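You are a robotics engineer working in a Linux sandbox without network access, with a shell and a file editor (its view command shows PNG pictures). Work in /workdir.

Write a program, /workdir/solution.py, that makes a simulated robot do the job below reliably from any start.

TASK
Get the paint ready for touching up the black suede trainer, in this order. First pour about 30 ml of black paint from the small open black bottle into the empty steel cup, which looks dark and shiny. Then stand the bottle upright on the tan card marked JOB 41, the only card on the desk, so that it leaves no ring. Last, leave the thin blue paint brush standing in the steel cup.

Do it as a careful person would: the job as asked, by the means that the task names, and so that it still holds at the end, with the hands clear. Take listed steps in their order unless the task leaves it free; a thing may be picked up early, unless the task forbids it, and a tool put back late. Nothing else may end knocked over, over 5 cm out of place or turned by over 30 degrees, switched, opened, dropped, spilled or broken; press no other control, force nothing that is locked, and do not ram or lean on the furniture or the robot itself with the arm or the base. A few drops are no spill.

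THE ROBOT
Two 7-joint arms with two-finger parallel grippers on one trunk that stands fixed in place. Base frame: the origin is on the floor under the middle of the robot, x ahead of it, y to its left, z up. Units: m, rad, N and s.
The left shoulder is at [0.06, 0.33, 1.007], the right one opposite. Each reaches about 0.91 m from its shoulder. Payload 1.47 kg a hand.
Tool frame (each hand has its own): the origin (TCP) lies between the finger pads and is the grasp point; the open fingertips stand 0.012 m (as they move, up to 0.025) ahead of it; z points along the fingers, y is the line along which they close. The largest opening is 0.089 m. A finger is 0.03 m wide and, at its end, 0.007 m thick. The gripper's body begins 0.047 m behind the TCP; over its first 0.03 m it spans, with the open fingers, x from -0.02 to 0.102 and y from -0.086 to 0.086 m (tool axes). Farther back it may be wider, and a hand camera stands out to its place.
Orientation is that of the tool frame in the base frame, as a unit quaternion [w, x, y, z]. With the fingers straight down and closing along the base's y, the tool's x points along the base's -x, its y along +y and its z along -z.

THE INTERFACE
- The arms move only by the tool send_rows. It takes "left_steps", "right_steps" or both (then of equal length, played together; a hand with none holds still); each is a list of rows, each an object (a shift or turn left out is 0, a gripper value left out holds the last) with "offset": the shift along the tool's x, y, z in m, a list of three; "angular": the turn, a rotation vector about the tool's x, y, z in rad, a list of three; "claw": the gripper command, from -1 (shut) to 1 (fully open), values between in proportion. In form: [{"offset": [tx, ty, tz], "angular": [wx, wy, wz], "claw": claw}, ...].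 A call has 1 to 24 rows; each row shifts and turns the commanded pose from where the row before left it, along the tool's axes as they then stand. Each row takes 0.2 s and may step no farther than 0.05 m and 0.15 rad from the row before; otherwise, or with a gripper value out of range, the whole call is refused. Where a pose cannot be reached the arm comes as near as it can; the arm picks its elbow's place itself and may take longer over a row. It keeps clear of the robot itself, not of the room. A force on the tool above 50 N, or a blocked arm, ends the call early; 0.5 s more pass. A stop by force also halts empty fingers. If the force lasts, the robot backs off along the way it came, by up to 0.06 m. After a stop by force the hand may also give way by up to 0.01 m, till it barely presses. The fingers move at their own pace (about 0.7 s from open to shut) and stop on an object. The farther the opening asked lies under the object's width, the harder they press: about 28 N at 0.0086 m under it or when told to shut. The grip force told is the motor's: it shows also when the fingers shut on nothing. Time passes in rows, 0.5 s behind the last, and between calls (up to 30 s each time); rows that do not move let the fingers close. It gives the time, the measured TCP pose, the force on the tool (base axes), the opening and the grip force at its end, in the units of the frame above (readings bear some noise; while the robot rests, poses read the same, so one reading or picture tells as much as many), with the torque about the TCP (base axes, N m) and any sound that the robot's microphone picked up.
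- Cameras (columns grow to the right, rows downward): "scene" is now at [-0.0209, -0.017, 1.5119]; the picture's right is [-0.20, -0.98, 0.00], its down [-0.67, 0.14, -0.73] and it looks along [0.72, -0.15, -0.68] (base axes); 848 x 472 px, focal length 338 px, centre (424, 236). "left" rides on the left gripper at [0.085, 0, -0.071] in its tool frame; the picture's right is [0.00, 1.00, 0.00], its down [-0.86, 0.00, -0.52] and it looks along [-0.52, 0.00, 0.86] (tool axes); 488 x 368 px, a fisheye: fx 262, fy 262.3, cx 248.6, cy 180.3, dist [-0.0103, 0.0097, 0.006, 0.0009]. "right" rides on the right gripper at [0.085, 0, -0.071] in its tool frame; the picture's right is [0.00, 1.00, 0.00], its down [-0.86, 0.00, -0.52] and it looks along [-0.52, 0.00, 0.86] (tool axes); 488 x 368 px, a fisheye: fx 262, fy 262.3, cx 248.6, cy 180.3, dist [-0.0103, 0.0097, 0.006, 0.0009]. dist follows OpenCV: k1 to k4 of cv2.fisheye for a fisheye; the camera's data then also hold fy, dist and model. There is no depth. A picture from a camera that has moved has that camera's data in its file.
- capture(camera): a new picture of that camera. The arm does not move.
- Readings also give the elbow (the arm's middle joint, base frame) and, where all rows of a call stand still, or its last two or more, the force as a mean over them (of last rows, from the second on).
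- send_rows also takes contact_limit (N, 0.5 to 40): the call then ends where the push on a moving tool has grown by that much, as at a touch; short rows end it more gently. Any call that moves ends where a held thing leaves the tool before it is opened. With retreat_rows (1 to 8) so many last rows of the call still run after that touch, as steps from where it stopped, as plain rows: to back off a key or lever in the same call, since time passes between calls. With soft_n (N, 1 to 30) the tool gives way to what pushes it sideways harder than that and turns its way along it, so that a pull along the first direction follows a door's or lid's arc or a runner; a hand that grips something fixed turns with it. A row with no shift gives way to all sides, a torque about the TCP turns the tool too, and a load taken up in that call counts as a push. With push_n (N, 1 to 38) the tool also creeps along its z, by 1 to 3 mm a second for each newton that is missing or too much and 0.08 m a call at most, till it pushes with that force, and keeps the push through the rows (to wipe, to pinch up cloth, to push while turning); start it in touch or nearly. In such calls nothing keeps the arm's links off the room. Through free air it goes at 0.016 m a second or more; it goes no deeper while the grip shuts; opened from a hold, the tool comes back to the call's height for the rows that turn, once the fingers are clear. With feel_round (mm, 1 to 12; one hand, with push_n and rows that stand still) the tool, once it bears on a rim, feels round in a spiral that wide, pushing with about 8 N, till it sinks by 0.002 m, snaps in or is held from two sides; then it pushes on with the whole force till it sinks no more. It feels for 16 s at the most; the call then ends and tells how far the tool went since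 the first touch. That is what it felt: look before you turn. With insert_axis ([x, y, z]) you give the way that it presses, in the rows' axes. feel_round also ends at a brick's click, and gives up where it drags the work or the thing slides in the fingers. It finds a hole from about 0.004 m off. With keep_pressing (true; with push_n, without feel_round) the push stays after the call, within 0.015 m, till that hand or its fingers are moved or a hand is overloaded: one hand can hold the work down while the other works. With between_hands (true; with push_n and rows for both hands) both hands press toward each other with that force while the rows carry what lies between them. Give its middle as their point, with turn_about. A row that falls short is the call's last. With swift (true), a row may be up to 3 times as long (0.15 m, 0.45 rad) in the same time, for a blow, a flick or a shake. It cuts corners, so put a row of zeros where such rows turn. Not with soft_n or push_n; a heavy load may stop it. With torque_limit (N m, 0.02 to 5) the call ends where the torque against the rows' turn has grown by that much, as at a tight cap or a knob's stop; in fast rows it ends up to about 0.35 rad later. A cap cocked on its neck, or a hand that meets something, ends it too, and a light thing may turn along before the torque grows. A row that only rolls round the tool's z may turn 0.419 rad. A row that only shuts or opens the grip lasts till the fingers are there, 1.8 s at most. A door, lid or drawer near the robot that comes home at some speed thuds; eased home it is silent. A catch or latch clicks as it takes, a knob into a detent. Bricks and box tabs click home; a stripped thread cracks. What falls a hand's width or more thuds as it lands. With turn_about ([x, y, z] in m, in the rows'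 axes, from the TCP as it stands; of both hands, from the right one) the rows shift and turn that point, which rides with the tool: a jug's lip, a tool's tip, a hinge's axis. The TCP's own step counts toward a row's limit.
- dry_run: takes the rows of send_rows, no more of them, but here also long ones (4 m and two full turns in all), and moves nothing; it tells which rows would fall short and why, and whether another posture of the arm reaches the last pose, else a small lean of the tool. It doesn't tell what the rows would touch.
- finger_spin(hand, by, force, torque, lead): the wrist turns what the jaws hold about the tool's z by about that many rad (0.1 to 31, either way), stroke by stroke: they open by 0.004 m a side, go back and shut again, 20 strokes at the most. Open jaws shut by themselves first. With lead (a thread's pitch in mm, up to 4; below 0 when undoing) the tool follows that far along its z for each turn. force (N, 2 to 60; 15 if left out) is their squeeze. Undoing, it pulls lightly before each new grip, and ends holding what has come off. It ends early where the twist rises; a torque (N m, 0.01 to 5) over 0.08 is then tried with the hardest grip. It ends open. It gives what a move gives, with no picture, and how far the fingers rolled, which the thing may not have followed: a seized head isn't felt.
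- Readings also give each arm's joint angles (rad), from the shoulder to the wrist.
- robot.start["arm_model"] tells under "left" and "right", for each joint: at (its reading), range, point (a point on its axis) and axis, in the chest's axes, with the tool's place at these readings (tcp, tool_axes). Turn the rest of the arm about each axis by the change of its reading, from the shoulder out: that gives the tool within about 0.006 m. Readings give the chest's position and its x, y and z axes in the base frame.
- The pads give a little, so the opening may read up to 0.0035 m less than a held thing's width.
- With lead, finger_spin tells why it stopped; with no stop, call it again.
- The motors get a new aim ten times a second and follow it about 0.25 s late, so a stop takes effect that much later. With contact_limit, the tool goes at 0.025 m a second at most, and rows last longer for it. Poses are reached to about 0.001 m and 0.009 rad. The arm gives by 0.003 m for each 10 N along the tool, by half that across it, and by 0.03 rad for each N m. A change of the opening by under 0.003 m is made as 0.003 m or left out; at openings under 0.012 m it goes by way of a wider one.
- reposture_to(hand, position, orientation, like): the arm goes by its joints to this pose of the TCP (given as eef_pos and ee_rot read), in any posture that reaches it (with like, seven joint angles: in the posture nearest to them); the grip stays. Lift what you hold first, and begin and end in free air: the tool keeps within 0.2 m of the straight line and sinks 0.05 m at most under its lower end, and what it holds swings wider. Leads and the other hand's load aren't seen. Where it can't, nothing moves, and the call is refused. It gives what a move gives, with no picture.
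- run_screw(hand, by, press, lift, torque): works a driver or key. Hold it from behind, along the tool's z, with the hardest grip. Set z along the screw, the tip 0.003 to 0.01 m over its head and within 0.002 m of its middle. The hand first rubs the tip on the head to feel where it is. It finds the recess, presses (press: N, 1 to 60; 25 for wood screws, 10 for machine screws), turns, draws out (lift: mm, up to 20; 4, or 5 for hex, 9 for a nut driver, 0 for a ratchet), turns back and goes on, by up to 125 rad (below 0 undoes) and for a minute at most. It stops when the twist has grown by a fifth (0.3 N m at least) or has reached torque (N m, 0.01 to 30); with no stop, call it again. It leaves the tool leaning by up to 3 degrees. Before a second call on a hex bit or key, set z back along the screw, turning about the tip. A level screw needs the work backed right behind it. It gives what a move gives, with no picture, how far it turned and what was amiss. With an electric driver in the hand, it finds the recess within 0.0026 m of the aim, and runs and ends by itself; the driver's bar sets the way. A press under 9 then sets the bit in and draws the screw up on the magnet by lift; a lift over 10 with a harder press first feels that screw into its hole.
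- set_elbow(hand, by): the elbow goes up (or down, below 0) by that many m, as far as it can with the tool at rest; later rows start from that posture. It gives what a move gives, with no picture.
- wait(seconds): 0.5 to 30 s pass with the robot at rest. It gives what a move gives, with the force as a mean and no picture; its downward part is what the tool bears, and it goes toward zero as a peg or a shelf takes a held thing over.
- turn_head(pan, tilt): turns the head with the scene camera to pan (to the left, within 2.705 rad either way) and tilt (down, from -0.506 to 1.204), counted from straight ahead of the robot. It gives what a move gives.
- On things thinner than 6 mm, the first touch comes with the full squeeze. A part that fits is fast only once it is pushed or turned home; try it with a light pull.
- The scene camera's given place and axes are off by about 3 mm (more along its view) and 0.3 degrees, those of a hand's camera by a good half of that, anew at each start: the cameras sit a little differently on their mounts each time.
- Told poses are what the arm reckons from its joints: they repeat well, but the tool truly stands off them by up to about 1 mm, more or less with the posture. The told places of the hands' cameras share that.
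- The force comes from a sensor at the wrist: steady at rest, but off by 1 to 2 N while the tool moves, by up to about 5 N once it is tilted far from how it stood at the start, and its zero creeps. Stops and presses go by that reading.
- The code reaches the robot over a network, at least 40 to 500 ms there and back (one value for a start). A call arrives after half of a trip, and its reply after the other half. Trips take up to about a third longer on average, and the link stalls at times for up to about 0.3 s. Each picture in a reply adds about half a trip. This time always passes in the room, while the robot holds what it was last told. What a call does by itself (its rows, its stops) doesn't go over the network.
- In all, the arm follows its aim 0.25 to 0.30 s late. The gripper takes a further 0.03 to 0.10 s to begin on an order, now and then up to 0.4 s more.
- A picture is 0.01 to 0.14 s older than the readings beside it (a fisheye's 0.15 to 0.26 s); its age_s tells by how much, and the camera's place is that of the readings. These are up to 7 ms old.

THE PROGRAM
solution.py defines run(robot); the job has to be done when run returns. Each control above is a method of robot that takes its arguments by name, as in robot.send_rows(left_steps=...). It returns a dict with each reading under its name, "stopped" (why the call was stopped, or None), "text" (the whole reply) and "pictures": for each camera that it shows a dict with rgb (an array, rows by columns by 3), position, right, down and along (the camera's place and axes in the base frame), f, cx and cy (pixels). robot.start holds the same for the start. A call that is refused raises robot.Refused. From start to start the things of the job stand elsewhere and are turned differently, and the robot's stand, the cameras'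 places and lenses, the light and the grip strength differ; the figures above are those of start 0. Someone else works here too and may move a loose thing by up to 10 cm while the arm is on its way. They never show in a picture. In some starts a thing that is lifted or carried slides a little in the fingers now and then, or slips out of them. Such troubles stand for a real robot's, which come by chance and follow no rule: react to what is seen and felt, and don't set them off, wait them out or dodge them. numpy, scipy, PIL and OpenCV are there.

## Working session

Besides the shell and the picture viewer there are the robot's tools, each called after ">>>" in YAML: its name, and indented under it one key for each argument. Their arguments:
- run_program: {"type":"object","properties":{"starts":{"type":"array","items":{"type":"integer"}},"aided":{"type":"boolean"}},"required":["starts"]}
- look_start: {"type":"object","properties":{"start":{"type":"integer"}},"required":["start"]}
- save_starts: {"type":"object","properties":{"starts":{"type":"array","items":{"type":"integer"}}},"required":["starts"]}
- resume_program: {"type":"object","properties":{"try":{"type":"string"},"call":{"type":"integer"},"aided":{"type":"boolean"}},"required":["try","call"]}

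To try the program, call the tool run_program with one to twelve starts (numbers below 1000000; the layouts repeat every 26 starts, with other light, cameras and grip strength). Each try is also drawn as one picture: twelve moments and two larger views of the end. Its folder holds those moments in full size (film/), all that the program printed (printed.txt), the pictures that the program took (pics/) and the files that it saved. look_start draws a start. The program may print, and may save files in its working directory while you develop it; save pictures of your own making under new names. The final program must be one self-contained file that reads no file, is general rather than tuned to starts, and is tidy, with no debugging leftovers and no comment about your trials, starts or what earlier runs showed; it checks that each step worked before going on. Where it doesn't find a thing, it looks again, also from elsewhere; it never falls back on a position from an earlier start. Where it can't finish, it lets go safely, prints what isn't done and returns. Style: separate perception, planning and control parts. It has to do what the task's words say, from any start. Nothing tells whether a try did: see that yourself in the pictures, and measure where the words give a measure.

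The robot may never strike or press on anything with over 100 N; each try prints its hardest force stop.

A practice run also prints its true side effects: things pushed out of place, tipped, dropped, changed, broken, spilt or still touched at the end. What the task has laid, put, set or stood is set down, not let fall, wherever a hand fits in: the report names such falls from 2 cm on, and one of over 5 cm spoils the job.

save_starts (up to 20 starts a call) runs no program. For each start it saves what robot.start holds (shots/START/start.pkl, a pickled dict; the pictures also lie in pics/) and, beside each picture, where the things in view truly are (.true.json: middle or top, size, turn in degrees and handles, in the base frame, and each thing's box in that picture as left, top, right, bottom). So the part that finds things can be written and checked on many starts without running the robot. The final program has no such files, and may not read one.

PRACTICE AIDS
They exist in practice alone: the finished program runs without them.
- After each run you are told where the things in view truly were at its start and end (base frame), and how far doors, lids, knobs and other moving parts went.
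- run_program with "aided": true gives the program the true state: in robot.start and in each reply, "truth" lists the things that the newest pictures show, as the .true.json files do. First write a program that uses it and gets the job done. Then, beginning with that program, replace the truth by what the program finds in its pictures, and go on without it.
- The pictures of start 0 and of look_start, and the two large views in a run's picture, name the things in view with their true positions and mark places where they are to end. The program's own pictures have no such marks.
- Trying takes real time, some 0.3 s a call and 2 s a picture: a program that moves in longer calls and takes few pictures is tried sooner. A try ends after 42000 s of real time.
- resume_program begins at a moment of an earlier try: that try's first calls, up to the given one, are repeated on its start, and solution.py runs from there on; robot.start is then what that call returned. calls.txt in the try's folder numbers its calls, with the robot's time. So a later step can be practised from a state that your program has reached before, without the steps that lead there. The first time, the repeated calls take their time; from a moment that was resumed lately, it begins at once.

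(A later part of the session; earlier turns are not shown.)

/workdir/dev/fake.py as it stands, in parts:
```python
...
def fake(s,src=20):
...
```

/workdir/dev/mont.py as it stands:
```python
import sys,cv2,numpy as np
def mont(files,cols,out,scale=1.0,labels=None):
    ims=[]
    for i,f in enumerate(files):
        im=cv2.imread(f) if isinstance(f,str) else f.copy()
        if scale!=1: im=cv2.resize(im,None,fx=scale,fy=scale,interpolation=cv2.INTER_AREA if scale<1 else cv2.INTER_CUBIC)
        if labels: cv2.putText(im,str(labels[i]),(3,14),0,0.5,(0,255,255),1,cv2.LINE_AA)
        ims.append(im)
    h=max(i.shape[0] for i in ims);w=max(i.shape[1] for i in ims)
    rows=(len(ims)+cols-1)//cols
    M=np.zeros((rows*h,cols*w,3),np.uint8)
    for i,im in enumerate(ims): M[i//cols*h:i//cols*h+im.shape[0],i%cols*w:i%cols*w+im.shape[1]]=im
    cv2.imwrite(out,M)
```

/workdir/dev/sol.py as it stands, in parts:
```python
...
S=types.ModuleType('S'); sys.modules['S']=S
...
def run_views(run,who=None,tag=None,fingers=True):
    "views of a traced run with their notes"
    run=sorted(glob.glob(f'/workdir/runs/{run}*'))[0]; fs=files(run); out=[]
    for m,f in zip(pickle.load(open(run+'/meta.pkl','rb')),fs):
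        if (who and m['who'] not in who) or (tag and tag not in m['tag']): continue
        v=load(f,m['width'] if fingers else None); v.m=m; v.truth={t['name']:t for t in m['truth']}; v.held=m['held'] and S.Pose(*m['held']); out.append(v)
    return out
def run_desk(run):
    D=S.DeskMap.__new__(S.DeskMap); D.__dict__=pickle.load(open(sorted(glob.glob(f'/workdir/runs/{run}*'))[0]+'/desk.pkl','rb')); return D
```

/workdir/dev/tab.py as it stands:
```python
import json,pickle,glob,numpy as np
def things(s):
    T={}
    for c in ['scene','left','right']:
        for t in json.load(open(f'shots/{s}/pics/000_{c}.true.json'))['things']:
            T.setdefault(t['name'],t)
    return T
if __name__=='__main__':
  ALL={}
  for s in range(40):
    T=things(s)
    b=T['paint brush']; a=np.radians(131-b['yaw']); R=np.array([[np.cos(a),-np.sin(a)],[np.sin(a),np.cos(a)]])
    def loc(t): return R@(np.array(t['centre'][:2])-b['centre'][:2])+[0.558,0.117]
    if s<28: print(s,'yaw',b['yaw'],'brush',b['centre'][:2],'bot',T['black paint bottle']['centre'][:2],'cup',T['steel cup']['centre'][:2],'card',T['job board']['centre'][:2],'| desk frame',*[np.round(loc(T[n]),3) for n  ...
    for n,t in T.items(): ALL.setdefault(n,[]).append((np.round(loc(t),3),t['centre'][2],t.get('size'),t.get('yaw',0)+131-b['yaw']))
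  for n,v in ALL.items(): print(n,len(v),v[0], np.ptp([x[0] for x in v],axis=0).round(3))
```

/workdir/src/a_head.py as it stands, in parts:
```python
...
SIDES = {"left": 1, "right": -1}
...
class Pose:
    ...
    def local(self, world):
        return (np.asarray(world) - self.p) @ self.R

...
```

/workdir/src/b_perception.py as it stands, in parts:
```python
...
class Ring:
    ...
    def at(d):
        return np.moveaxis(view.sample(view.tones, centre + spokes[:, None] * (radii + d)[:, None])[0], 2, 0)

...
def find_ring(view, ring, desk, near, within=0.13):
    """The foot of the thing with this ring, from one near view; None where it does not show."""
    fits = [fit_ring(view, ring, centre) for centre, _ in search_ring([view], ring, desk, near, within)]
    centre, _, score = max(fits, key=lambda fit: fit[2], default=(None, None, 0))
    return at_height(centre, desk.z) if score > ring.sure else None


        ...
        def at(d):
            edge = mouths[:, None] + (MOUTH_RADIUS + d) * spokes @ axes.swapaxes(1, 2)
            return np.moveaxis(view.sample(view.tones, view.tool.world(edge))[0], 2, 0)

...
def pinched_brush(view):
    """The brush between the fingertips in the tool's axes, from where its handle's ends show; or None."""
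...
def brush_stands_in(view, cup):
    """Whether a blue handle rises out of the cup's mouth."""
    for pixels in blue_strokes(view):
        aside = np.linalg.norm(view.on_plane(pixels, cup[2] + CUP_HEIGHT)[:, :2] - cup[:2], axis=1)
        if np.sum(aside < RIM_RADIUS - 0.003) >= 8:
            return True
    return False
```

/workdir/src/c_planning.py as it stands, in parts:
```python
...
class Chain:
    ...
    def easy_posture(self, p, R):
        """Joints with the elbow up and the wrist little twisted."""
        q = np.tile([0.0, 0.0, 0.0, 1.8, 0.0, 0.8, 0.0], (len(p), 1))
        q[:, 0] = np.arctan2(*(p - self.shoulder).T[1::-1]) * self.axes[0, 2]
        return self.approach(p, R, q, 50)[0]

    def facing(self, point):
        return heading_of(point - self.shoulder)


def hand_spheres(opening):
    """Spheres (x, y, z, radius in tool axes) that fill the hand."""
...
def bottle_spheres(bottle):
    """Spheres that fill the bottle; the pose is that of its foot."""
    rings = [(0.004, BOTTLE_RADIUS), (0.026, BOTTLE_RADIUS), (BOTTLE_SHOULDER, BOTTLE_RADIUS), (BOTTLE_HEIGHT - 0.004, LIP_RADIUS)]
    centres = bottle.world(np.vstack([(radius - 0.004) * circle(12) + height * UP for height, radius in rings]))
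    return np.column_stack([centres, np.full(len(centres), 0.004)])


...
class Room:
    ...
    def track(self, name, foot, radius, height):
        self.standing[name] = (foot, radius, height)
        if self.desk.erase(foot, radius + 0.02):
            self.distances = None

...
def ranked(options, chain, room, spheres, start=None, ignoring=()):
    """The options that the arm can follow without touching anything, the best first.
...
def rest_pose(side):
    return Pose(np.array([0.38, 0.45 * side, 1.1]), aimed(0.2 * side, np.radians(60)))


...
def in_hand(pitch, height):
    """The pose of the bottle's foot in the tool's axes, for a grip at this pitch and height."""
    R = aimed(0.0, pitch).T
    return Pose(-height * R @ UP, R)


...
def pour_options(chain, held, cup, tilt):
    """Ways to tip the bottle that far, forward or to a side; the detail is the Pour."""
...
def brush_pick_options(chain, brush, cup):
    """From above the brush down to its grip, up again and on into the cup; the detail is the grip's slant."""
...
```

```bash
cd /workdir; cat > dev/t29.py <<'E'
import sys,time; sys.path.insert(0,'dev')
from fake import *
d=lambda a:int(round(np.degrees(a)))
for s in range(int(sys.argv[1]),26,int(sys.argv[2])):
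    t=time.time(); D,room,C,P=fake(s); out=f"{s} cup{P['cup'][:2]} "
    def start(h):
        r=S.rest_pose(S.SIDES[h]); return r,C[h].easy_posture(r.p[None],r.R[None])[0]
    held=S.in_hand(np.radians(42),S.GRIP_HEIGHT); sph=np.vstack([S.hand_spheres(0.048),S.bottle_spheres(held)])
    for tl in (77,98,108):
        o=S.ranked(S.pour_options(C['right'],held,P['cup'],np.radians(tl)),C['right'],room,sph,None,['bottle','cup']); f=C['right'].facing(P['cup'])
        out+=f" t{tl}:"+(f"{o[0].score:.1f} h{d(o[0].detail.heading-f)} a{d(o[0].detail.toward-o[0].detail.heading)} f{np.interp(np.radians(tl),S.POUR_TILTS,o[0].detail.rises)*1000:.0f} n{len(o)}" if o else 'NONE')
    room.track('bottle',P['card'],0.024,0.074)
    for h in S.SIDES:
        o=S.ranked(S.brush_pick_options(C[h],P['brush'],P['cup']),C[h],room,S.hand_spheres(0.022),start(h))
        out+=f" |{h[0]} "+(f"{o[0].score:.1f} n{len(o)}" if o else 'NONE')
    print(out,f'{time.time()-t:.0f}s',flush=True)
E
(python3 dev/t29.py 0 2 > /tmp/a.txt &  python3 dev/t29.py 1 2 > /tmp/b.txt; wait); sort -n /tmp/a.txt /tmp/b.txt
cat > dev/t30.py <<'E'
from t15 import *
for run in sys.argv[1:]:
    D=run_desk(run)
    for v in run_views(run,tag='b'):
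        T=np.array(v.truth['paint brush']['centre'])
        if v.m['width']<0.02:
            b=S.pinched_brush(v); print(run[-2:],v.m['n'],None if b is None else (np.degrees(np.arcsin(b.way[2])).round(1),((b.at(0.0925)-v.tool.local(T))*1000).round(1)),end=' ')
        else:
            c=S.find_ring(v,S.CUP_RIM,D,v.m['cup']); print(c is not None and S.brush_stands_in(v,c),end=' ')
    print()
E
python3 dev/t30.py 011_start0 011_start2 011_start23 011_start11 | sed 's/np.float64//g; s/array//g'
```

```text
0 cup[ 0.73  -0.335]  t77:3.6 h-30 a-15 f23 n87 t98:3.4 h-60 a-15 f15 n63 t108:3.4 h-60 a-15 f11 n57 |l NONE |r 2.4 n41 4s
1 cup[ 0.388 -0.273]  t77:3.3 h-75 a15 f23 n86 t98:3.3 h-75 a15 f15 n84 t108:3.2 h-75 a15 f11 n84 |l 2.3 n39 |r NONE 6s
2 cup[ 0.506 -0.225]  t77:3.8 h30 a0 f23 n127 t98:3.7 h30 a0 f15 n123 t108:3.7 h30 a0 f11 n115 |l 2.3 n44 |r NONE 6s
3 cup[ 0.686 -0.335]  t77:3.8 h-30 a0 f23 n105 t98:3.5 h45 a15 f15 n72 t108:3.2 h45 a15 f11 n52 |l NONE |r 2.1 n36 9s
4 cup[ 0.557 -0.474]  t77:3.8 h0 a0 f23 n129 t98:3.8 h0 a0 f15 n111 t108:3.6 h45 a0 f11 n90 |l NONE |r 1.8 n57 10s
5 cup[ 0.582 -0.33 ]  t77:3.6 h45 a15 f23 n125 t98:3.4 h-75 a0 f15 n100 t108:3.4 h-75 a0 f11 n62 |l 2.6 n31 |r 2.1 n48 9s
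6 cup[ 0.551 -0.327]  t77:3.8 h0 a0 f23 n127 t98:3.8 h0 a0 f15 n113 t108:3.7 h-15 a0 f11 n103 |l 2.6 n27 |r 1.5 n26 10s
7 cup[ 0.509 -0.343]  t77:3.8 h30 a0 f23 n119 t98:3.7 h30 a0 f15 n119 t108:3.7 h30 a0 f11 n104 |l 2.6 n33 |r 2.1 n59 10s
8 cup[ 0.667 -0.444]  t77:3.8 h-15 a0 f23 n113 t98:3.5 h-45 a-15 f15 n79 t108:3.4 h-45 a-15 f11 n64 |l NONE |r 2.3 n52 10s
9 cup[ 0.729 -0.302]  t77:3.6 h-30 a-15 f23 n87 t98:3.4 h-60 a-15 f15 n65 t108:3.4 h-60 a-15 f11 n59 |l NONE |r 2.4 n44 6s
10 cup[ 0.725 -0.4  ]  t77:3.6 h-30 a-15 f23 n90 t98:3.4 h-60 a-15 f15 n66 t108:3.4 h-60 a-15 f11 n61 |l NONE |r 2.3 n44 7s
11 cup[ 0.613 -0.294]  t77:3.8 h30 a0 f23 n129 t98:3.6 h15 a15 f15 n91 t108:3.5 h-60 a0 f11 n68 |l 2.6 n24 |r 2.1 n48 8s
12 cup[ 0.625 -0.433]  t77:3.8 h0 a0 f23 n129 t98:3.6 h-60 a0 f15 n84 t108:3.5 h60 a0 f11 n73 |l NONE |r 2.1 n56 10s
13 cup[ 0.455 -0.21 ]  t77:3.6 h-60 a0 f23 n131 t98:3.6 h-60 a0 f15 n125 t108:3.5 h-60 a0 f11 n121 |l 1.6 n36 |r NONE 8s
14 cup[ 0.541 -0.33 ]  t77:3.8 h0 a0 f23 n129 t98:3.8 h0 a0 f15 n120 t108:3.7 h0 a0 f11 n108 |l 2.6 n33 |r 2.1 n53 9s
15 cup[ 0.665 -0.359]  t77:3.8 h0 a0 f23 n117 t98:3.5 h45 a15 f15 n82 t108:3.4 h45 a15 f11 n64 |l NONE |r 2.0 n38 11s
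16 cup[ 0.679 -0.411]  t77:3.8 h-30 a0 f23 n105 t98:3.5 h-45 a-15 f15 n76 t108:3.4 h-75 a0 f11 n62 |l NONE |r 2.3 n57 7s
17 cup[ 0.568 -0.254]  t77:3.8 h0 a0 f23 n129 t98:3.8 h0 a0 f15 n103 t108:3.5 h-15 a-15 f11 n69 |l 2.0 n40 |r 0.1 n8 6s
18 cup[ 0.642 -0.381]  t77:3.8 h0 a0 f23 n125 t98:3.6 h-60 a0 f15 n84 t108:3.4 h-45 a-15 f11 n70 |l NONE |r 2.2 n52 5s
19 cup[ 0.555 -0.348]  t77:3.8 h0 a0 f23 n127 t98:3.8 h0 a0 f15 n113 t108:3.7 h30 a0 f11 n102 |l 2.6 n34 |r 2.2 n50 4s
20 cup[ 0.527 -0.364]  t77:3.8 h-15 a0 f23 n128 t98:3.7 h-15 a0 f15 n121 t108:3.7 h-15 a0 f11 n110 |l 2.6 n34 |r 2.1 n56 4s
21 cup[ 0.64  -0.389]  t77:3.8 h0 a0 f23 n125 t98:3.6 h60 a0 f15 n84 t108:3.4 h-45 a-15 f11 n70 |l NONE |r 2.2 n50 4s
22 cup[ 0.706 -0.277]  t77:3.6 h-15 a-15 f23 n98 t98:3.4 h60 a15 f15 n70 t108:3.4 h60 a15 f11 n57 |l NONE |r 2.0 n34 3s
23 cup[ 0.274 -0.153]  t77:2.9 h-90 a15 f23 n56 t98:2.8 h-90 a15 f15 n56 t108:2.8 h-90 a15 f11 n54 |l 1.7 n44 |r NONE 4s
24 cup[ 0.504 -0.484]  t77:3.8 h-15 a0 f23 n126 t98:3.7 h-15 a0 f15 n120 t108:3.7 h-15 a0 f11 n110 |l NONE |r 1.4 n58 4s
25 cup[ 0.691 -0.417]  t77:3.7 h-45 a0 f23 n102 t98:3.5 h-45 a-15 f15 n71 t108:3.4 h60 a15 f11 n60 |l NONE |r 2.3 n57 4s
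t0 50 ((-1.0), ([ 1.3,  2.2, -1.1])) t0 51 ((-0.5), ([ 0.8,  1.7, -1.1])) t0 52 ((-1.0), ([ 0.6,  1.2, -2.5])) t0 53 ((-1.0), ([ 0.1,  1. , -2.3])) t0 54 ((0.0), ([ 1.4,  1.6, -1.8])) False True 
t2 53 ((0.2), ([ 1.5,  1. , -0.2])) t2 54 ((0.5), ([ 1.2,  0.6, -0.5])) t2 55 ((0.0), ([ 0.9,  0.6, -1.5])) t2 56 ((0.0), ([ 1.2,  0.5, -1.2])) t2 57 ((2.2), ([ 1.7,  0.5, -0.9])) False True 
23 55 ((-1.0), ([ 1.5,  0.4, -1.4])) 23 56 ((-0.8), ([ 2.2, -0.8, -1.4])) 23 57 ((-2.2), ([ 4.5, -0.1, -2.3])) 23 58 ((-3.0), ([ 5.7,  0. , -2.2])) 23 59 ((5.2), ([3.1, 0.2, 0.6])) False True 
11 58 ((0.0), ([-0.2, -1.3, -0.3])) 11 59 ((0.0), ([ 0.2, -1.4, -0.8])) 11 60 ((0.5), ([-1.1, -0.5,  0.2])) 11 61 ((0.8), ([-1.5, -0.2, -0.1])) 11 62 ((2.2), ([-1.8,  0. ,  2. ])) False True 
```

```bash
cd /workdir && wc -l src/*.py solution.py && cat src/a_head.py src/b_perception.py
```

```text
   140 src/a_head.py
   510 src/b_perception.py
   349 src/c_planning.py
   597 src/d_control.py
  1600 solution.py
  3196 total
"""Pour 30 ml of paint into the steel cup, stand the bottle on the card, put the brush in the cup.

Three parts follow the shared sizes and geometry: perception (pictures to places and levels),
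planning (places to checked paths) and control (paths to robot calls, and the job's steps).
"""
from contextlib import suppress
from copy import copy
from dataclasses import dataclass
from itertools import islice, product
from typing import Callable

import cv2
import numpy as np
from scipy import ndimage
from scipy.spatial.transform import Rotation

# ======================================================================================
# Sizes of the things and of the hand (m, ml), and shared geometry
# ======================================================================================

BOTTLE_RADIUS, BOTTLE_HEIGHT, BOTTLE_SHOULDER = 0.024, 0.074, 0.051
MOUTH_RADIUS, LIP_RADIUS = 0.015, 0.0175
CUP_RADIUS, CUP_HEIGHT, CUP_FLOOR, RIM_RADIUS = 0.027, 0.092, 0.003, 0.0263
BOTTLE_INSIDE = ((0.003, BOTTLE_SHOULDER, 0.062, BOTTLE_HEIGHT), (0.0215, 0.0215, MOUTH_RADIUS, MOUTH_RADIUS))
CUP_INSIDE = ((CUP_FLOOR, CUP_HEIGHT), (0.0227, 0.0257))
CARD_SIZE, CARD_THICKNESS = np.array([0.110, 0.075]), 0.002
BRUSH_LENGTH, HANDLE_LENGTH, BRUSH_RADIUS = 0.185, 0.144, 0.0035
MENISCUS, POURING_HEAD = 0.002, 0.004
WANTED_ML = 30.0

FULL_OPENING = 0.0888
CAMERA_AT = np.array([0.085, 0.0, -0.071])
PINCH_AT = np.array([0.0, 0.0, 0.0215])
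SIDES = {"left": 1, "right": -1}
UP = np.array([0.0, 0.0, 1.0])


class Trouble(Exception):
    """A step did not work; the text says what is wrong."""


def unit(v):
    v = np.asarray(v, float)
    return v / np.maximum(np.linalg.norm(v, axis=-1, keepdims=True), 1e-12)


def level(heading):
    """Level unit vector(s) with this heading."""
    return np.stack([np.cos(heading), np.sin(heading), np.zeros_like(heading)], -1)


def heading_of(v):
    return float(np.arctan2(v[1], v[0]))


def at_height(point, z):
    return np.array([point[0], point[1], z])


def gap(a, b):
    """Level distance between two points."""
    return float(np.hypot(a[0] - b[0], a[1] - b[1]))


def turn(vector):
    return Rotation.from_rotvec(vector).as_matrix()


def circle(count):
    return level(np.arange(count) * 2 * np.pi / count)


@dataclass
class Pose:
    """Place and axes (columns) of a tool in the base frame."""
    p: np.ndarray
    R: np.ndarray

    def world(self, local):
        return self.p + np.asarray(local) @ self.R.T

    def local(self, world):
        return (np.asarray(world) - self.p) @ self.R

    def shifted(self, by):
        return Pose(self.p + by, self.R)

    def raised_to(self, z):
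        return Pose(at_height(self.p, max(z, self.p[2])), self.R)

    def turn_to(self, other):
        """Rotation vector, in this pose's axes, that leads to the other's axes."""
        return Rotation.from_matrix(self.R.T @ other.R).as_rotvec()

    def toward(self, other, share):
        return Pose(self.p + share * (other.p - self.p), self.R @ turn(share * self.turn_to(other)))

    @staticmethod
    def holding(local, world, R):
        """The pose with axes R that brings a point riding on the tool to a place."""
        return Pose(np.asarray(world) - R @ local, R)


def aimed(heading, pitch):
    """Tool axes: fingers along heading and pitched down, closing level, the camera on top."""
    ahead = level(heading)
    z = ahead * np.cos(pitch) - UP * np.sin(pitch)
    x = ahead * np.sin(pitch) + UP * np.cos(pitch)
    return np.column_stack([x, np.cross(z, x), z])


def slices(inside):
    """Heights and radii of thin slices through a vessel, and the slices' thickness."""
    heights, thickness = np.linspace(inside[0][0], inside[0][-1], 400, retstep=True)
    return heights, np.interp(heights, *inside), thickness


def cup_holds(height):
    """The ml in the cup when it is filled to this height over the desk."""
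    heights, radii, thickness = slices(CUP_INSIDE)
    return float(np.sum(np.pi * radii ** 2, where=heights < height) * thickness * 1e6)


def bottle_keeps(tilt):
    """The most ml that stay in the bottle at this tilt; the thick paint stands a little over the lip."""
    heights, radii, thickness = slices(BOTTLE_INSIDE)
    surface = MOUTH_RADIUS - ((BOTTLE_HEIGHT - heights) * np.cos(tilt) + POURING_HEAD) / np.sin(tilt)
    dry = np.clip(surface / radii, -1, 1)
    return float(np.sum(radii ** 2 * (np.arccos(dry) - dry * np.sqrt(1 - dry ** 2))) * thickness * 1e6)


def fingertip_reach(opening):
    """How far the fingertips stand ahead of the TCP."""
    return float(np.interp(opening, [0.02, 0.048, 0.07, FULL_OPENING], [0.025, 0.023, 0.018, 0.012]))


def knuckle_span(opening):
    return 0.057 + 0.33 * opening


# ======================================================================================
# Perception
# ======================================================================================

def box_points(xs, ys, zs):
    return np.array(list(product(*(np.linspace(*span, 4) for span in (xs, ys, zs)))))


def finger_parts(opening):
    """Point sets, in tool axes, whose outlines hide the scene from the hand's own camera."""
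    half, tip = opening / 2, fingertip_reach(opening)
    parts = []
    for side in (-1, 1):
        parts.append(box_points((-0.016, 0.016), (side * (half - 0.002), side * (half + 0.012)), (-0.03, tip + 0.002)))
        parts.append(np.vstack([
            box_points((-0.016, 0.016), (side * (half - 0.002), side * (half + 0.02)), (-0.04, -0.02)),
            box_points((-0.01, 0.01), (side * 0.02, side * knuckle_span(opening)), (-0.07, -0.048))]))
    return parts


def bottle_outline(foot):
    """Points around a bottle whose foot has this pose."""
    rings = ((0.0, BOTTLE_RADIUS), (BOTTLE_SHOULDER + 0.008, BOTTLE_RADIUS), (BOTTLE_HEIGHT, LIP_RADIUS))
    return foot.world(np.vstack([(radius + 0.0015) * circle(20) + height * UP for height, radius in rings]))


class View:
    """One picture of a hand's fisheye camera, with the tool's pose at that moment."""

    def __init__(self, picture, tool):
        self.rgb = np.asarray(picture["rgb"], np.float32)
        self.tool = tool
        self.eye = np.array(picture["position"], float)
        self.axes = np.array([picture[name] for name in ("right", "down", "along")], float)
        self.focal = np.array([picture["f"], picture["fy"]])
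        self.centre = np.array([picture["cx"], picture["cy"]])
        self.dist = np.array(picture["dist"], float)
        self.shade = np.log(cv2.GaussianBlur(self.rgb.mean(2), (0, 0), 0.7) + 8)
        _, green, blue = np.moveaxis(cv2.GaussianBlur(self.rgb, (0, 0), 1.2), 2, 0) + 8
        blueness = np.log(blue / green)
        self.tones = np.dstack([self.shade, blueness - np.median(blueness[self.shade <= np.median(self.shade)])])
        self.clear = np.zeros_like(self.shade)
        cv2.circle(self.clear, tuple(int(c) for c in self.centre), int(1.07 * self.focal[0]), 1, -1)
        housing_row = int(self.centre[1] + 0.55 * self.focal[1])
        self.clear[:2] = self.clear[housing_row:] = self.clear[:, :2] = self.clear[:, -2:] = 0

    def without(self, parts):
        """The same view with the outlines of these point sets (tool axes) taken as hidden."""
        view = copy(self)
        view.clear = self.clear.copy()
        for part in parts:
            cv2.fillConvexPoly(view.clear, cv2.convexHull(self.project(self.tool.world(part)).astype(np.int32)), 0)
        return view

    def pixel_size(self, point):
        return float(np.linalg.norm(self.eye - point) / self.focal[0])

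    def _bend(self, angle):
        return 1 + np.polyval(self.dist[::-1], angle * angle) * angle * angle

    def project(self, points):
        v = (points - self.eye) @ self.axes.T
        off = np.hypot(v[..., 0], v[..., 1]) + 1e-9
        angle = np.arctan2(off, v[..., 2])
        return v[..., :2] * (angle * self._bend(angle) / off)[..., None] * self.focal + self.centre

    def rays(self, pixels):
        x = (pixels - self.centre) / self.focal
        bent = np.linalg.norm(x, axis=-1, keepdims=True) + 1e-9
        angle = bent
        for _ in range(6):
            angle = bent / self._bend(angle)
        return np.concatenate([x * np.sin(angle) / bent, np.cos(angle)], -1) @ self.axes

    def on_plane(self, pixels, z):
        """Where the rays through these pixels meet the level plane at z."""
        rays = self.rays(pixels)
        return self.eye + rays * (self.eye[2] - z) / np.maximum(-rays[..., 2:], 0.05)

    def sample(self, image, points):
        """The image's values at a 2-d array of points, and where nothing of the hand hides them."""
        pixels = self.project(points).astype(np.float32)
        return (cv2.remap(image, pixels, None, cv2.INTER_LINEAR),
                cv2.remap(self.clear, pixels, None, cv2.INTER_LINEAR) > 0.99)


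def plane_grid(low, high, z, step):
    xs, ys = np.meshgrid(np.arange(low[0], high[0], step), np.arange(low[1], high[1], step), indexing="ij")
    return np.dstack([xs, ys, np.full_like(xs, z)])


# ---- The desk and what stands on it, by stereo between overlapping views ----

def halved(view):
    return cv2.resize(np.dstack([view.shade, view.clear]), None, fx=0.5, fy=0.5, interpolation=cv2.INTER_AREA)


def stereo_points(view, partners):
    """The point seen at each pixel of the halved picture, and where that is trustworthy."""
    def local_mean(image):
        return cv2.GaussianBlur(image, (0, 0), 1.6)

    def spread(image, mean):
        return np.sqrt(np.maximum(local_mean(image * image) - mean * mean, 0) + 0.008 ** 2)

    def slopes(stride):
        us, vs = ((np.arange(n // stride) * stride + (stride - 1) / 2) * 2 + 0.5 for n in (width, height))
        rays = view.rays(np.dstack(np.meshgrid(us, vs)))
        return rays / np.maximum(-rays[..., 2:], 0.2), rays[..., 2] < -0.35

    own = halved(view)
    height, width = own.shape[:2]
    a = own[..., 0].copy()
    mean_a = local_mean(a)
    spread_a = spread(a, mean_a)
    others = [halved(partner) for partner in partners]
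    step = 0.055
    nearness = np.arange(1 / (view.eye[2] + 0.05), 1 / 0.17, step)
    coarse = slopes(4)[0]
    fit = np.zeros((len(nearness), height, width), np.float32)
    for layer, near in enumerate(nearness):
        scores = []
        for partner, image in zip(partners, others):
            pixels = ((partner.project(view.eye + coarse / near) - 0.5) / 2).astype(np.float32)
            warped = cv2.remap(image, cv2.resize(pixels, (width, height)), None, cv2.INTER_LINEAR)
            b = warped[..., 0].copy()
            mean_b = local_mean(b)
            alike = (local_mean(a * b) - mean_a * mean_b) / (spread_a * spread(b, mean_b))
            alike -= np.clip(np.abs(mean_a - mean_b) - 0.25, 0, 1)
            scores.append(np.where(warped[..., 1] > 0.99, np.maximum(alike, 0), np.float32(0.2)))
        score = (np.sum(scores, 0) - 0.7 * np.min(scores, 0)) / (len(scores) - 0.7)
        fit[layer] = 0.5 * (score + cv2.GaussianBlur(score, (0, 0), 2.5))
    best = np.clip(fit.argmax(0), 1, len(nearness) - 2)
    before, peak, after = (np.take_along_axis(fit, best[None] + k, 0)[0] for k in (-1, 0, 1))
    near = nearness[best] + step * np.clip(0.5 * (after - before) / np.maximum(2 * peak - before - after, 1e-4), -1, 1)
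    fine, downward = slopes(1)
    return view.eye + fine / near[..., None], downward & (own[..., 1] > 0.99) & (peak > 0.4)


def point_cloud(views):
    """Surface points on which at least three views agree and through which few others look."""
    maps = []
    for view in views:
        nearest = sorted(views, key=lambda other: np.linalg.norm(other.eye - view.eye))
        maps.append(stereo_points(view, nearest[1:5]))
    cloud = []
    for view, (points, good) in zip(views, maps):
        points = points[good & (points[..., 2] > 0.4)]
        agree, deny = np.zeros(len(points)), np.zeros(len(points))
        for other, (seen, known) in zip(views, maps):
            if other is not view:
                pixels = np.rint((other.project(points) - 0.5) / 2).astype(int)
                col, row = np.clip(pixels, 0, np.array(known.shape[::-1]) - 1).T
                rise = np.where(known[row, col], seen[row, col, 2] - points[:, 2], np.inf)
                agree += np.abs(rise) < 0.008
                deny += rise < -0.025
        cloud.append(points[(agree >= 2) & (agree >= deny)])
    return np.vstack(cloud)


class DeskMap:
    """The desk's height, where its top is, and how high things stand on or beside it."""
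    LOW, HIGH, CELL, LAYERS = np.array([0.05, -0.8]), np.array([1.25, 0.8]), 0.005, 80

    def __init__(self, views):
        cloud = point_cloud(views)
        cloud = cloud[((cloud[:, :2] > self.LOW) & (cloud[:, :2] < self.HIGH - self.CELL)).all(1)]
        if len(cloud) < 5000:
            raise Trouble("the desk was not seen")
        counts, edges = np.histogram(cloud[:, 2], np.arange(0.4, 1.1, 0.004))
        self.z = edges[counts.argmax()] + 0.002
        for _ in range(3):
            self.z = float(np.median(cloud[np.abs(cloud[:, 2] - self.z) < 0.006, 2]))
        self.grid = plane_grid(self.LOW + self.CELL / 2, self.HIGH, self.z, self.CELL)
        cloud = cloud[cloud[:, 2] > self.z - 0.012]
        layers = np.clip(np.rint((cloud[:, 2] - self.z) / self.CELL), 0, self.LAYERS - 1).astype(int)
        hits = np.zeros(self.grid.shape[:2] + (self.LAYERS,), np.float32)
        np.add.at(hits, (*self.cells(cloud), layers), 1)
        solid = (hits > 0) & (ndimage.uniform_filter(hits, 3, mode="constant") * 27 >= 8)
        self.seen = solid.any(2)
        top = np.where(self.seen, (self.LAYERS - 1 - solid[..., ::-1].argmax(2)) * self.CELL, 0)
        self.height = ndimage.grey_closing(top, 3)
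        self.top = self._outline()
        self.around = ndimage.uniform_filter((self.seen & (self.height < 0.03)).astype(float), 25) > 0.08

    def cells(self, points):
        index = ((points[..., :2] - self.LOW) / self.CELL).astype(int)
        return tuple(np.moveaxis(np.clip(index, 0, np.array(self.grid.shape[:2]) - 1), -1, 0))

    def _outline(self):
        """The top is the convex stretch around the connected cells seen at the desk's height."""
        labels, _ = ndimage.label(ndimage.binary_opening(self.seen & (self.height < 0.012), iterations=2))
        sizes = np.bincount(labels.ravel())
        sizes[0] = 0
        hull = cv2.convexHull(np.argwhere(labels == sizes.argmax())[:, ::-1].astype(np.int32))
        return cv2.fillConvexPoly(np.zeros(self.seen.shape, np.uint8), hull, 1) > 0

    def erase(self, point, radius):
        """Take out a loose thing that is tracked on its own; tells whether anything stood there."""
        within = np.linalg.norm(self.grid[..., :2] - point[:2], axis=2) < radius
        stood = self.height[within].any()
        self.height[within] = 0
        return stood
< truncated lines 351-360 >
...ade and the blueness d farther out, and width is that of the picture's blur."""
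    radius: float
    height: float
    likeness: Callable
    sure: float


def bright_line(at, width):
    inner, middle, outer = at(-width)[0], at(0.0)[0], at(width)[0]
    return np.tanh((middle - 0.65 * np.maximum(inner, outer) - 0.35 * np.minimum(inner, outer)) / 0.15)


def navy_lip(at, width):
    """A dark, bluish lip around a hole that is black, or bright where the paint mirrors a lamp."""
    edge = at(width)[0] - at(-width)[0]
    lip, hole = at(0.002 + width / 2), at(-0.003 - width / 2)
    likeness = 0.45 * np.tanh(np.maximum(edge, -0.25 * edge) / 0.5) + 0.55 * np.tanh((lip[1] - hole[1]) / 0.08)
    return likeness * np.clip((np.log(130.0) - lip[0]) / 0.5, 0, 1)


def dark_hole(at, width):
    """A black hole in something dark, the more so if that is bluish."""
    inner, outer = at(-width), at(width)
    return (np.tanh((outer[0] - inner[0]) / (0.25 if width > 0.002 else 0.8))
            * np.clip((np.log(110.0) - inner[0]) / 0.6, 0, 1) * np.minimum(0.75 + 0.5 * np.tanh(outer[1] / 0.1), 1))


CUP_RIM = Ring(RIM_RADIUS, CUP_HEIGHT, bright_line, 0.42)
BOTTLE_MOUTH = Ring(MOUTH_RADIUS, BOTTLE_HEIGHT, navy_lip, 0.56)
MOUTH_EDGE = Ring(MOUTH_RADIUS, BOTTLE_HEIGHT, dark_hole, 0.2)


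def ring_scores(view, ring, grid, step):
    """For each cell of a flat grid, how well the ring fits around it, and whether that shows."""
    def moved(image, by):
        shift = np.float32([[1, 0, by[1] / step], [0, 1, by[0] / step]])
        return cv2.warpAffine(image, shift, image.shape[::-1], flags=cv2.INTER_LINEAR | cv2.WARP_INVERSE_MAP)

    tones, clear = view.sample(view.tones, grid)
    tones, clear = cv2.split(tones), ndimage.minimum_filter(clear, 5).astype(np.float32)
    width = float(np.clip(2 * view.pixel_size(grid.mean((0, 1))), 0.0015, 0.0035))
    total, count = 0, 0
    directions = circle(20)
    for out in directions:
        shown = moved(clear, out * ring.radius)
        total = total + shown * ring.likeness(lambda d: [moved(tone, out * (ring.radius + d)) for tone in tones], width)
        count = count + shown
    return total / np.maximum(count, 0.8 * len(directions)), count > 0.7 * len(directions)


def search_ring(views, ring, desk, near=None, within=0.13):
    """The likeliest centres of the ring over the desk, best first, each with its score."""
    step = 0.002 if near is None else 0.001
    low, high = (desk.LOW, desk.HIGH) if near is None else (near[:2] - within - 0.04, near[:2] + within + 0.04)
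    grid = plane_grid(low, high, desk.z + ring.height, step)
    total, count = 0, 0
    for view in views:
        score, shown = ring_scores(view, ring, grid, step)
        shown &= np.linalg.norm(grid[..., :2] - view.eye[:2], axis=2) < 1.2 * (view.eye[2] - grid[..., 2])
        total = total + shown * (ndimage.maximum_filter(score, 3) if len(views) > 1 else score)
        count = count + shown
    score = total / (count + (0.1 if len(views) == 1 else 1.0))
    score *= desk.around[desk.cells(grid)] if near is None else np.linalg.norm(grid[..., :2] - near[:2], axis=2) < within
    score = cv2.GaussianBlur(score, (0, 0), 0.5)
    peaks = np.argwhere((score == ndimage.maximum_filter(score, int(0.03 / step))) & (score > 0.2))
    return sorted(((grid[i, j], float(score[i, j])) for i, j in peaks), key=lambda peak: -peak[1])[:4]


def best_circle(votes, shifts, changes):
    """The circle with the most votes, as shift, change of radius and mean vote; all in table steps.

    votes holds a row for each spoke of a circle, along it from the inside out, the circle in the middle."""
    spokes = circle(len(votes))[:, :2]
    trials = np.array(list(product(shifts, shifts, changes)))
    along = np.rint(trials[:, :2] @ spokes.T + trials[:, 2:] + votes.shape[1] // 2).astype(int)
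    scores = votes[np.arange(len(votes)), np.clip(along, 0, votes.shape[1] - 1)].mean(1)
    weights = np.maximum(scores - 0.96 * scores.max(), 0) + 1e-12
    best = weights @ trials / weights.sum()
    return best[:2], best[2], float(scores.max())


def fit_ring(view, ring, centre, axes=np.eye(3), slack=0.0015):
    """The ring's exact centre and radius in its plane, and its score there."""
    step, spokes = 0.0002, circle(60) @ axes.T
    radii = ring.radius + step * np.arange(-50, 51)
    width = 1.7 * view.pixel_size(centre)

    def at(d):
        return np.moveaxis(view.sample(view.tones, centre + spokes[:, None] * (radii + d)[:, None])[0], 2, 0)

    shown = view.sample(view.shade, centre + spokes[:, None] * radii[:, None])[1]
    reach = int(slack / step)
    shift, change, score = best_circle(ring.likeness(at, width) * shown, range(-12, 13), range(-reach, reach + 1))
    return centre + step * axes[:, :2] @ shift, ring.radius + step * change, score / max(shown[:, 50].mean(), 0.8)


def find_ring(view, ring, desk, near, within=0.13):
    """The foot of the thing with this ring, from one near view; None where it does not show."""
    fits = [fit_ring(view, ring, centre) for centre, _ in search_ring([view], ring, desk, near, within)]
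    centre, _, score = max(fits, key=lambda fit: fit[2], default=(None, None, 0))
    return at_height(centre, desk.z) if score > ring.sure else None


def refit_bottle(view, held, lever=0.047):
    """The pose of the bottle's foot between the fingers, from where its mouth shows; or None.

    A mouth that has moved across the bottle's axis has swung about a point that lever below it."""
    pinch, spokes = np.array([0.0, 1.0, 0.0]), circle(32)
    stages = [(0.0013, np.arange(-26, 27, 2), (-2, 0, 2), np.arange(-27, 7, 3)),
              (0.0008, np.linspace(-3, 3, 9), np.linspace(-2, 2, 9), np.linspace(-4, 4, 9)),
              (0.0006, np.linspace(-0.6, 0.6, 7), np.linspace(-0.6, 0.6, 7), np.linspace(-2, 2, 9))]
    for width, *millimetres in stages:
        shifts = np.array(list(product(*millimetres))) / 1000
        axis = held.R[:, 2]
        mouths = held.world(BOTTLE_HEIGHT * UP) + shifts @ np.array([np.cross(pinch, axis), pinch, axis])
        axes = turn(shifts[:, :1] / lever * pinch) @ held.R

        def at(d):
            edge = mouths[:, None] + (MOUTH_RADIUS + d) * spokes @ axes.swapaxes(1, 2)
            return np.moveaxis(view.sample(view.tones, view.tool.world(edge))[0], 2, 0)

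        scores = (navy_lip(at, width) + dark_hole(at, width)).mean(1)
        held = Pose.holding(BOTTLE_HEIGHT * UP, mouths[scores.argmax()], axes[scores.argmax()])
    return held if scores.max() > 0.7 else None


def mouth_shift(one, other):
    """How far the bottle's mouth lies apart between two poses of its foot."""
    return float(np.linalg.norm(one.world(BOTTLE_HEIGHT * UP) - other.world(BOTTLE_HEIGHT * UP)))


def paint_in_cup(view, cup):
    """The ml in the cup, read where the bright edge of the paint or the bare floor ends at the far wall; or None."""
    heights = np.arange(-0.006, 0.045, 0.00025)
    far = level(heading_of(cup - view.eye) + np.linspace(-0.6, 0.6, 41))
    wall = cup + heights[:, None, None] * UP + np.interp(heights, *CUP_INSIDE)[:, None, None] * far
    light, shown = view.sample(view.rgb.mean(2), wall)
    shown &= np.linalg.norm(view.on_plane(view.project(wall), cup[2] + CUP_HEIGHT)[..., :2] - cup[:2], axis=2) < RIM_RADIUS - 0.002
    rows = shown.mean(1) > 0.4
    if rows.sum() < 100:
        return None
    heights, light = heights[rows], ndimage.gaussian_filter1d((light * shown).sum(1)[rows] / shown.sum(1)[rows], 2)
    band = int(np.argmax(light > 0.8 * light.max()))
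    dark = light[band:band + 60].min()
    if dark > 0.7 * light.max():
        return None
    edge = band + np.argmax(light[band:] < (light.max() + dark) / 2)
    return cup_holds(heights[edge] - MENISCUS)


# ---- The card ----

@dataclass
class Card:
    centre: np.ndarray
    heading: float

    def margin(self, points):
        """How far points lie inside the card's nearest edge."""
        sides = level(np.array([self.heading, self.heading + np.pi / 2]))
        return np.min(CARD_SIZE / 2 - np.abs((points - self.centre) @ sides.T), -1)

    def leeway(self):
        """How far along the card the bottle may stand from its middle."""
        return (CARD_SIZE[0] / 2 - BOTTLE_RADIUS - 0.012) * level(self.heading)


def tan_evidence(view, grid):
    """1 at cells that look tan, -1 at those that do not, 0 at hidden ones."""
    colour, clear = view.sample(cv2.GaussianBlur(view.rgb, (0, 0), 0.8), grid)
    red, green, blue = np.moveaxis(colour, 2, 0)
    tan = (red > 60) & (red > 1.2 * blue) & (green > 1.05 * blue) & (red > 0.98 * green) & (red < 1.4 * green)
    return clear * np.where(tan, 1, -1).astype(np.float32)


def find_card(views, desk, near=None, within=0.13):
    """The card-sized tan rectangle with no tan around it; None if there is none."""
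    step, border = 0.002, 0.012
    low, high = (desk.LOW, desk.HIGH) if near is None else (near[:2] - within - 0.08, near[:2] + within + 0.08)
    grid = plane_grid(low, high, desk.z + CARD_THICKNESS, step)
    seen = np.array([tan_evidence(view, grid) for view in views])
    evidence = seen.sum(0) / np.maximum(np.abs(seen).sum(0), 1)
    offsets = plane_grid([-0.09] * 2, [0.091] * 2, 0.0, step)
    allowed = desk.around[desk.cells(grid)] if near is None else np.linalg.norm(grid[..., :2] - near[:2], axis=2) < within
    best = (-np.inf,)
    for heading in np.radians(np.arange(0, 180, 3.0)):
        margin = Card(np.zeros(3), heading).margin(offsets)
        inside, outside = margin >= 0, (margin < 0) & (margin > -border)
        pattern = (inside / inside.sum() - outside / outside.sum()).astype(np.float32)
        score = cv2.filter2D(evidence, -1, pattern, borderType=cv2.BORDER_CONSTANT) * allowed
        if score.max() > best[0]:
            best = score.max(), Card(grid[np.unravel_index(score.argmax(), score.shape)], heading)
    margin = best[1].margin(grid)
    inside, outside = evidence[margin > 0.003], evidence[(margin < -0.005) & (margin > -0.02)]
    shown = np.mean(inside != 0) > 0.2 and np.mean(outside != 0) > 0.2
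    return best[1] if shown and np.mean(inside[inside != 0]) > 0.45 and np.mean(outside[outside != 0]) < -0.5 else None


def card_has_moved(view, card):
    """Whether what little shows of the desk around the hand speaks against the card lying there."""
    grid = plane_grid(card.centre - 0.09, card.centre + 0.09, card.centre[2], 0.002)
    evidence, margin = tan_evidence(view, grid), card.margin(grid)
    inside, outside = evidence[margin > 0.004], evidence[margin < -0.008]
    return inside.sum() < -20 or np.sum(outside > 0) > 60


# ---- The brush ----

@dataclass
class Brush:
    """The brush's line: the end of its handle and the way from there to its bristles."""
    butt: np.ndarray
    way: np.ndarray

    def at(self, distance):
        return self.butt + distance * self.way

    def seen_from(self, tool):
        return Brush(tool.local(self.butt), self.way @ tool.R)


def blue_mask(view):
    red, green, blue = np.moveaxis(cv2.GaussianBlur(view.rgb, (0, 0), 0.6), 2, 0)
    return (blue > 1.45 * red + 6) & (blue > 1.25 * green + 6) & (blue > 45) & (view.clear > 0)


def blue_strokes(view):
    """The pixels of each connected blue patch."""
    mask = blue_mask(view)
    count, labels = cv2.connectedComponents(cv2.dilate(mask.astype(np.uint8), np.ones((3, 3), np.uint8)))
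    patches = (np.argwhere((labels == k) & mask)[:, ::-1].astype(float) for k in range(1, count))
    return [patch for patch in patches if len(patch) > 25]


def brushes_in(view, z):
    """Thin blue handles at height z; the bright ferrule tells which end has the bristles."""
    found = []
    for pixels in blue_strokes(view):
        points = view.on_plane(pixels, z)
        middle = points.mean(0)
        _, spread, axes = np.linalg.svd(points - middle, full_matrices=False)
        way = unit(at_height(axes[0], 0.0))
        start, end = np.percentile((points - middle) @ way, [0.3, 99.7])
        if not 0.1 < end - start < HANDLE_LENGTH + 0.025 or spread[1] / np.sqrt(len(points)) > 0.004:
            continue
        beyond = np.arange(0.006, 0.03, 0.002)[None, :, None] * np.array([-1, 1])[:, None, None]
        shade, shown = view.sample(view.shade, middle + (np.array([start, end])[:, None, None] + beyond) * way)
        ends = np.median(shade, 1)
        if shown.all() and abs(ends[1] - ends[0]) > 0.2:
            way, end = (way, end) if ends[1] > ends[0] else (-way, -start)
            found.append(Brush(middle + (end - HANDLE_LENGTH) * way, way))
    return found


def find_brush(views, z):
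    """The sighting in the middle of the largest group of near ones; None if there is none."""
    found = [brush for view in views for brush in brushes_in(view, z)]
    return max(found, key=lambda one: sum(max(0, 0.02 - gap(one.butt, other.butt)) for other in found), default=None)


def refit_brush(view, brush):
    """The lying brush, corrected sideways and in heading from what shows of its handle; or None."""
    points = view.on_plane(np.argwhere(blue_mask(view))[:, ::-1].astype(float), brush.butt[2]) - brush.butt
    across = np.cross(UP, brush.way)
    along, aside = points @ brush.way, points @ across
    near = (along > -0.01) & (along < HANDLE_LENGTH + 0.01) & (np.abs(aside) < 0.014)
    if near.sum() < 150 or np.ptp(along[near]) < 0.04:
        return None
    slope, shift = np.polyfit(along[near], aside[near], 1)
    return Brush(brush.butt + shift * across, unit(brush.way + slope * across))


def pinched_brush(view):
    """The brush between the fingertips in the tool's axes, from where its handle's ends show; or None."""
    angles = np.radians(np.arange(-20, 70, 0.1))
    rays = np.column_stack([-np.sin(angles), np.zeros_like(angles), np.cos(angles)])
    strip = CAMERA_AT + 0.1 * rays + np.linspace(-0.002, 0.002, 9)[:, None, None] * np.array([0.0, 1.0, 0.0])
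    red, green, blue = view.sample(cv2.GaussianBlur(view.rgb, (0, 0), 0.8), view.tool.world(strip))[0].mean(0).T + 6
    handle = blue > 1.35 * np.maximum(red, green)
    fingertips = np.searchsorted(angles, np.radians(34))
    if not handle[fingertips] or handle[:fingertips].all() or handle[-1]:
        return None
    ends = rays[[np.flatnonzero(~handle[:fingertips])[-1], np.flatnonzero(handle)[-1]]]
    for swing in np.radians(np.arange(-25, 25, 0.25)):
        way, normal = np.array([[-np.cos(swing), 0.0, np.sin(swing)], [np.sin(swing), 0.0, np.cos(swing)]])
        butt, ferrule = CAMERA_AT + ends * ((PINCH_AT - CAMERA_AT) @ normal / (ends @ normal))[:, None]
        if abs((ferrule - butt) @ way - HANDLE_LENGTH - 0.001) < 0.001:
            return Brush(butt, way)
    return None


def brush_stands_in(view, cup):
    """Whether a blue handle rises out of the cup's mouth."""
    for pixels in blue_strokes(view):
        aside = np.linalg.norm(view.on_plane(pixels, cup[2] + CUP_HEIGHT)[:, :2] - cup[:2], axis=1)
        if np.sum(aside < RIM_RADIUS - 0.003) >= 8:
            return True
    return False
```

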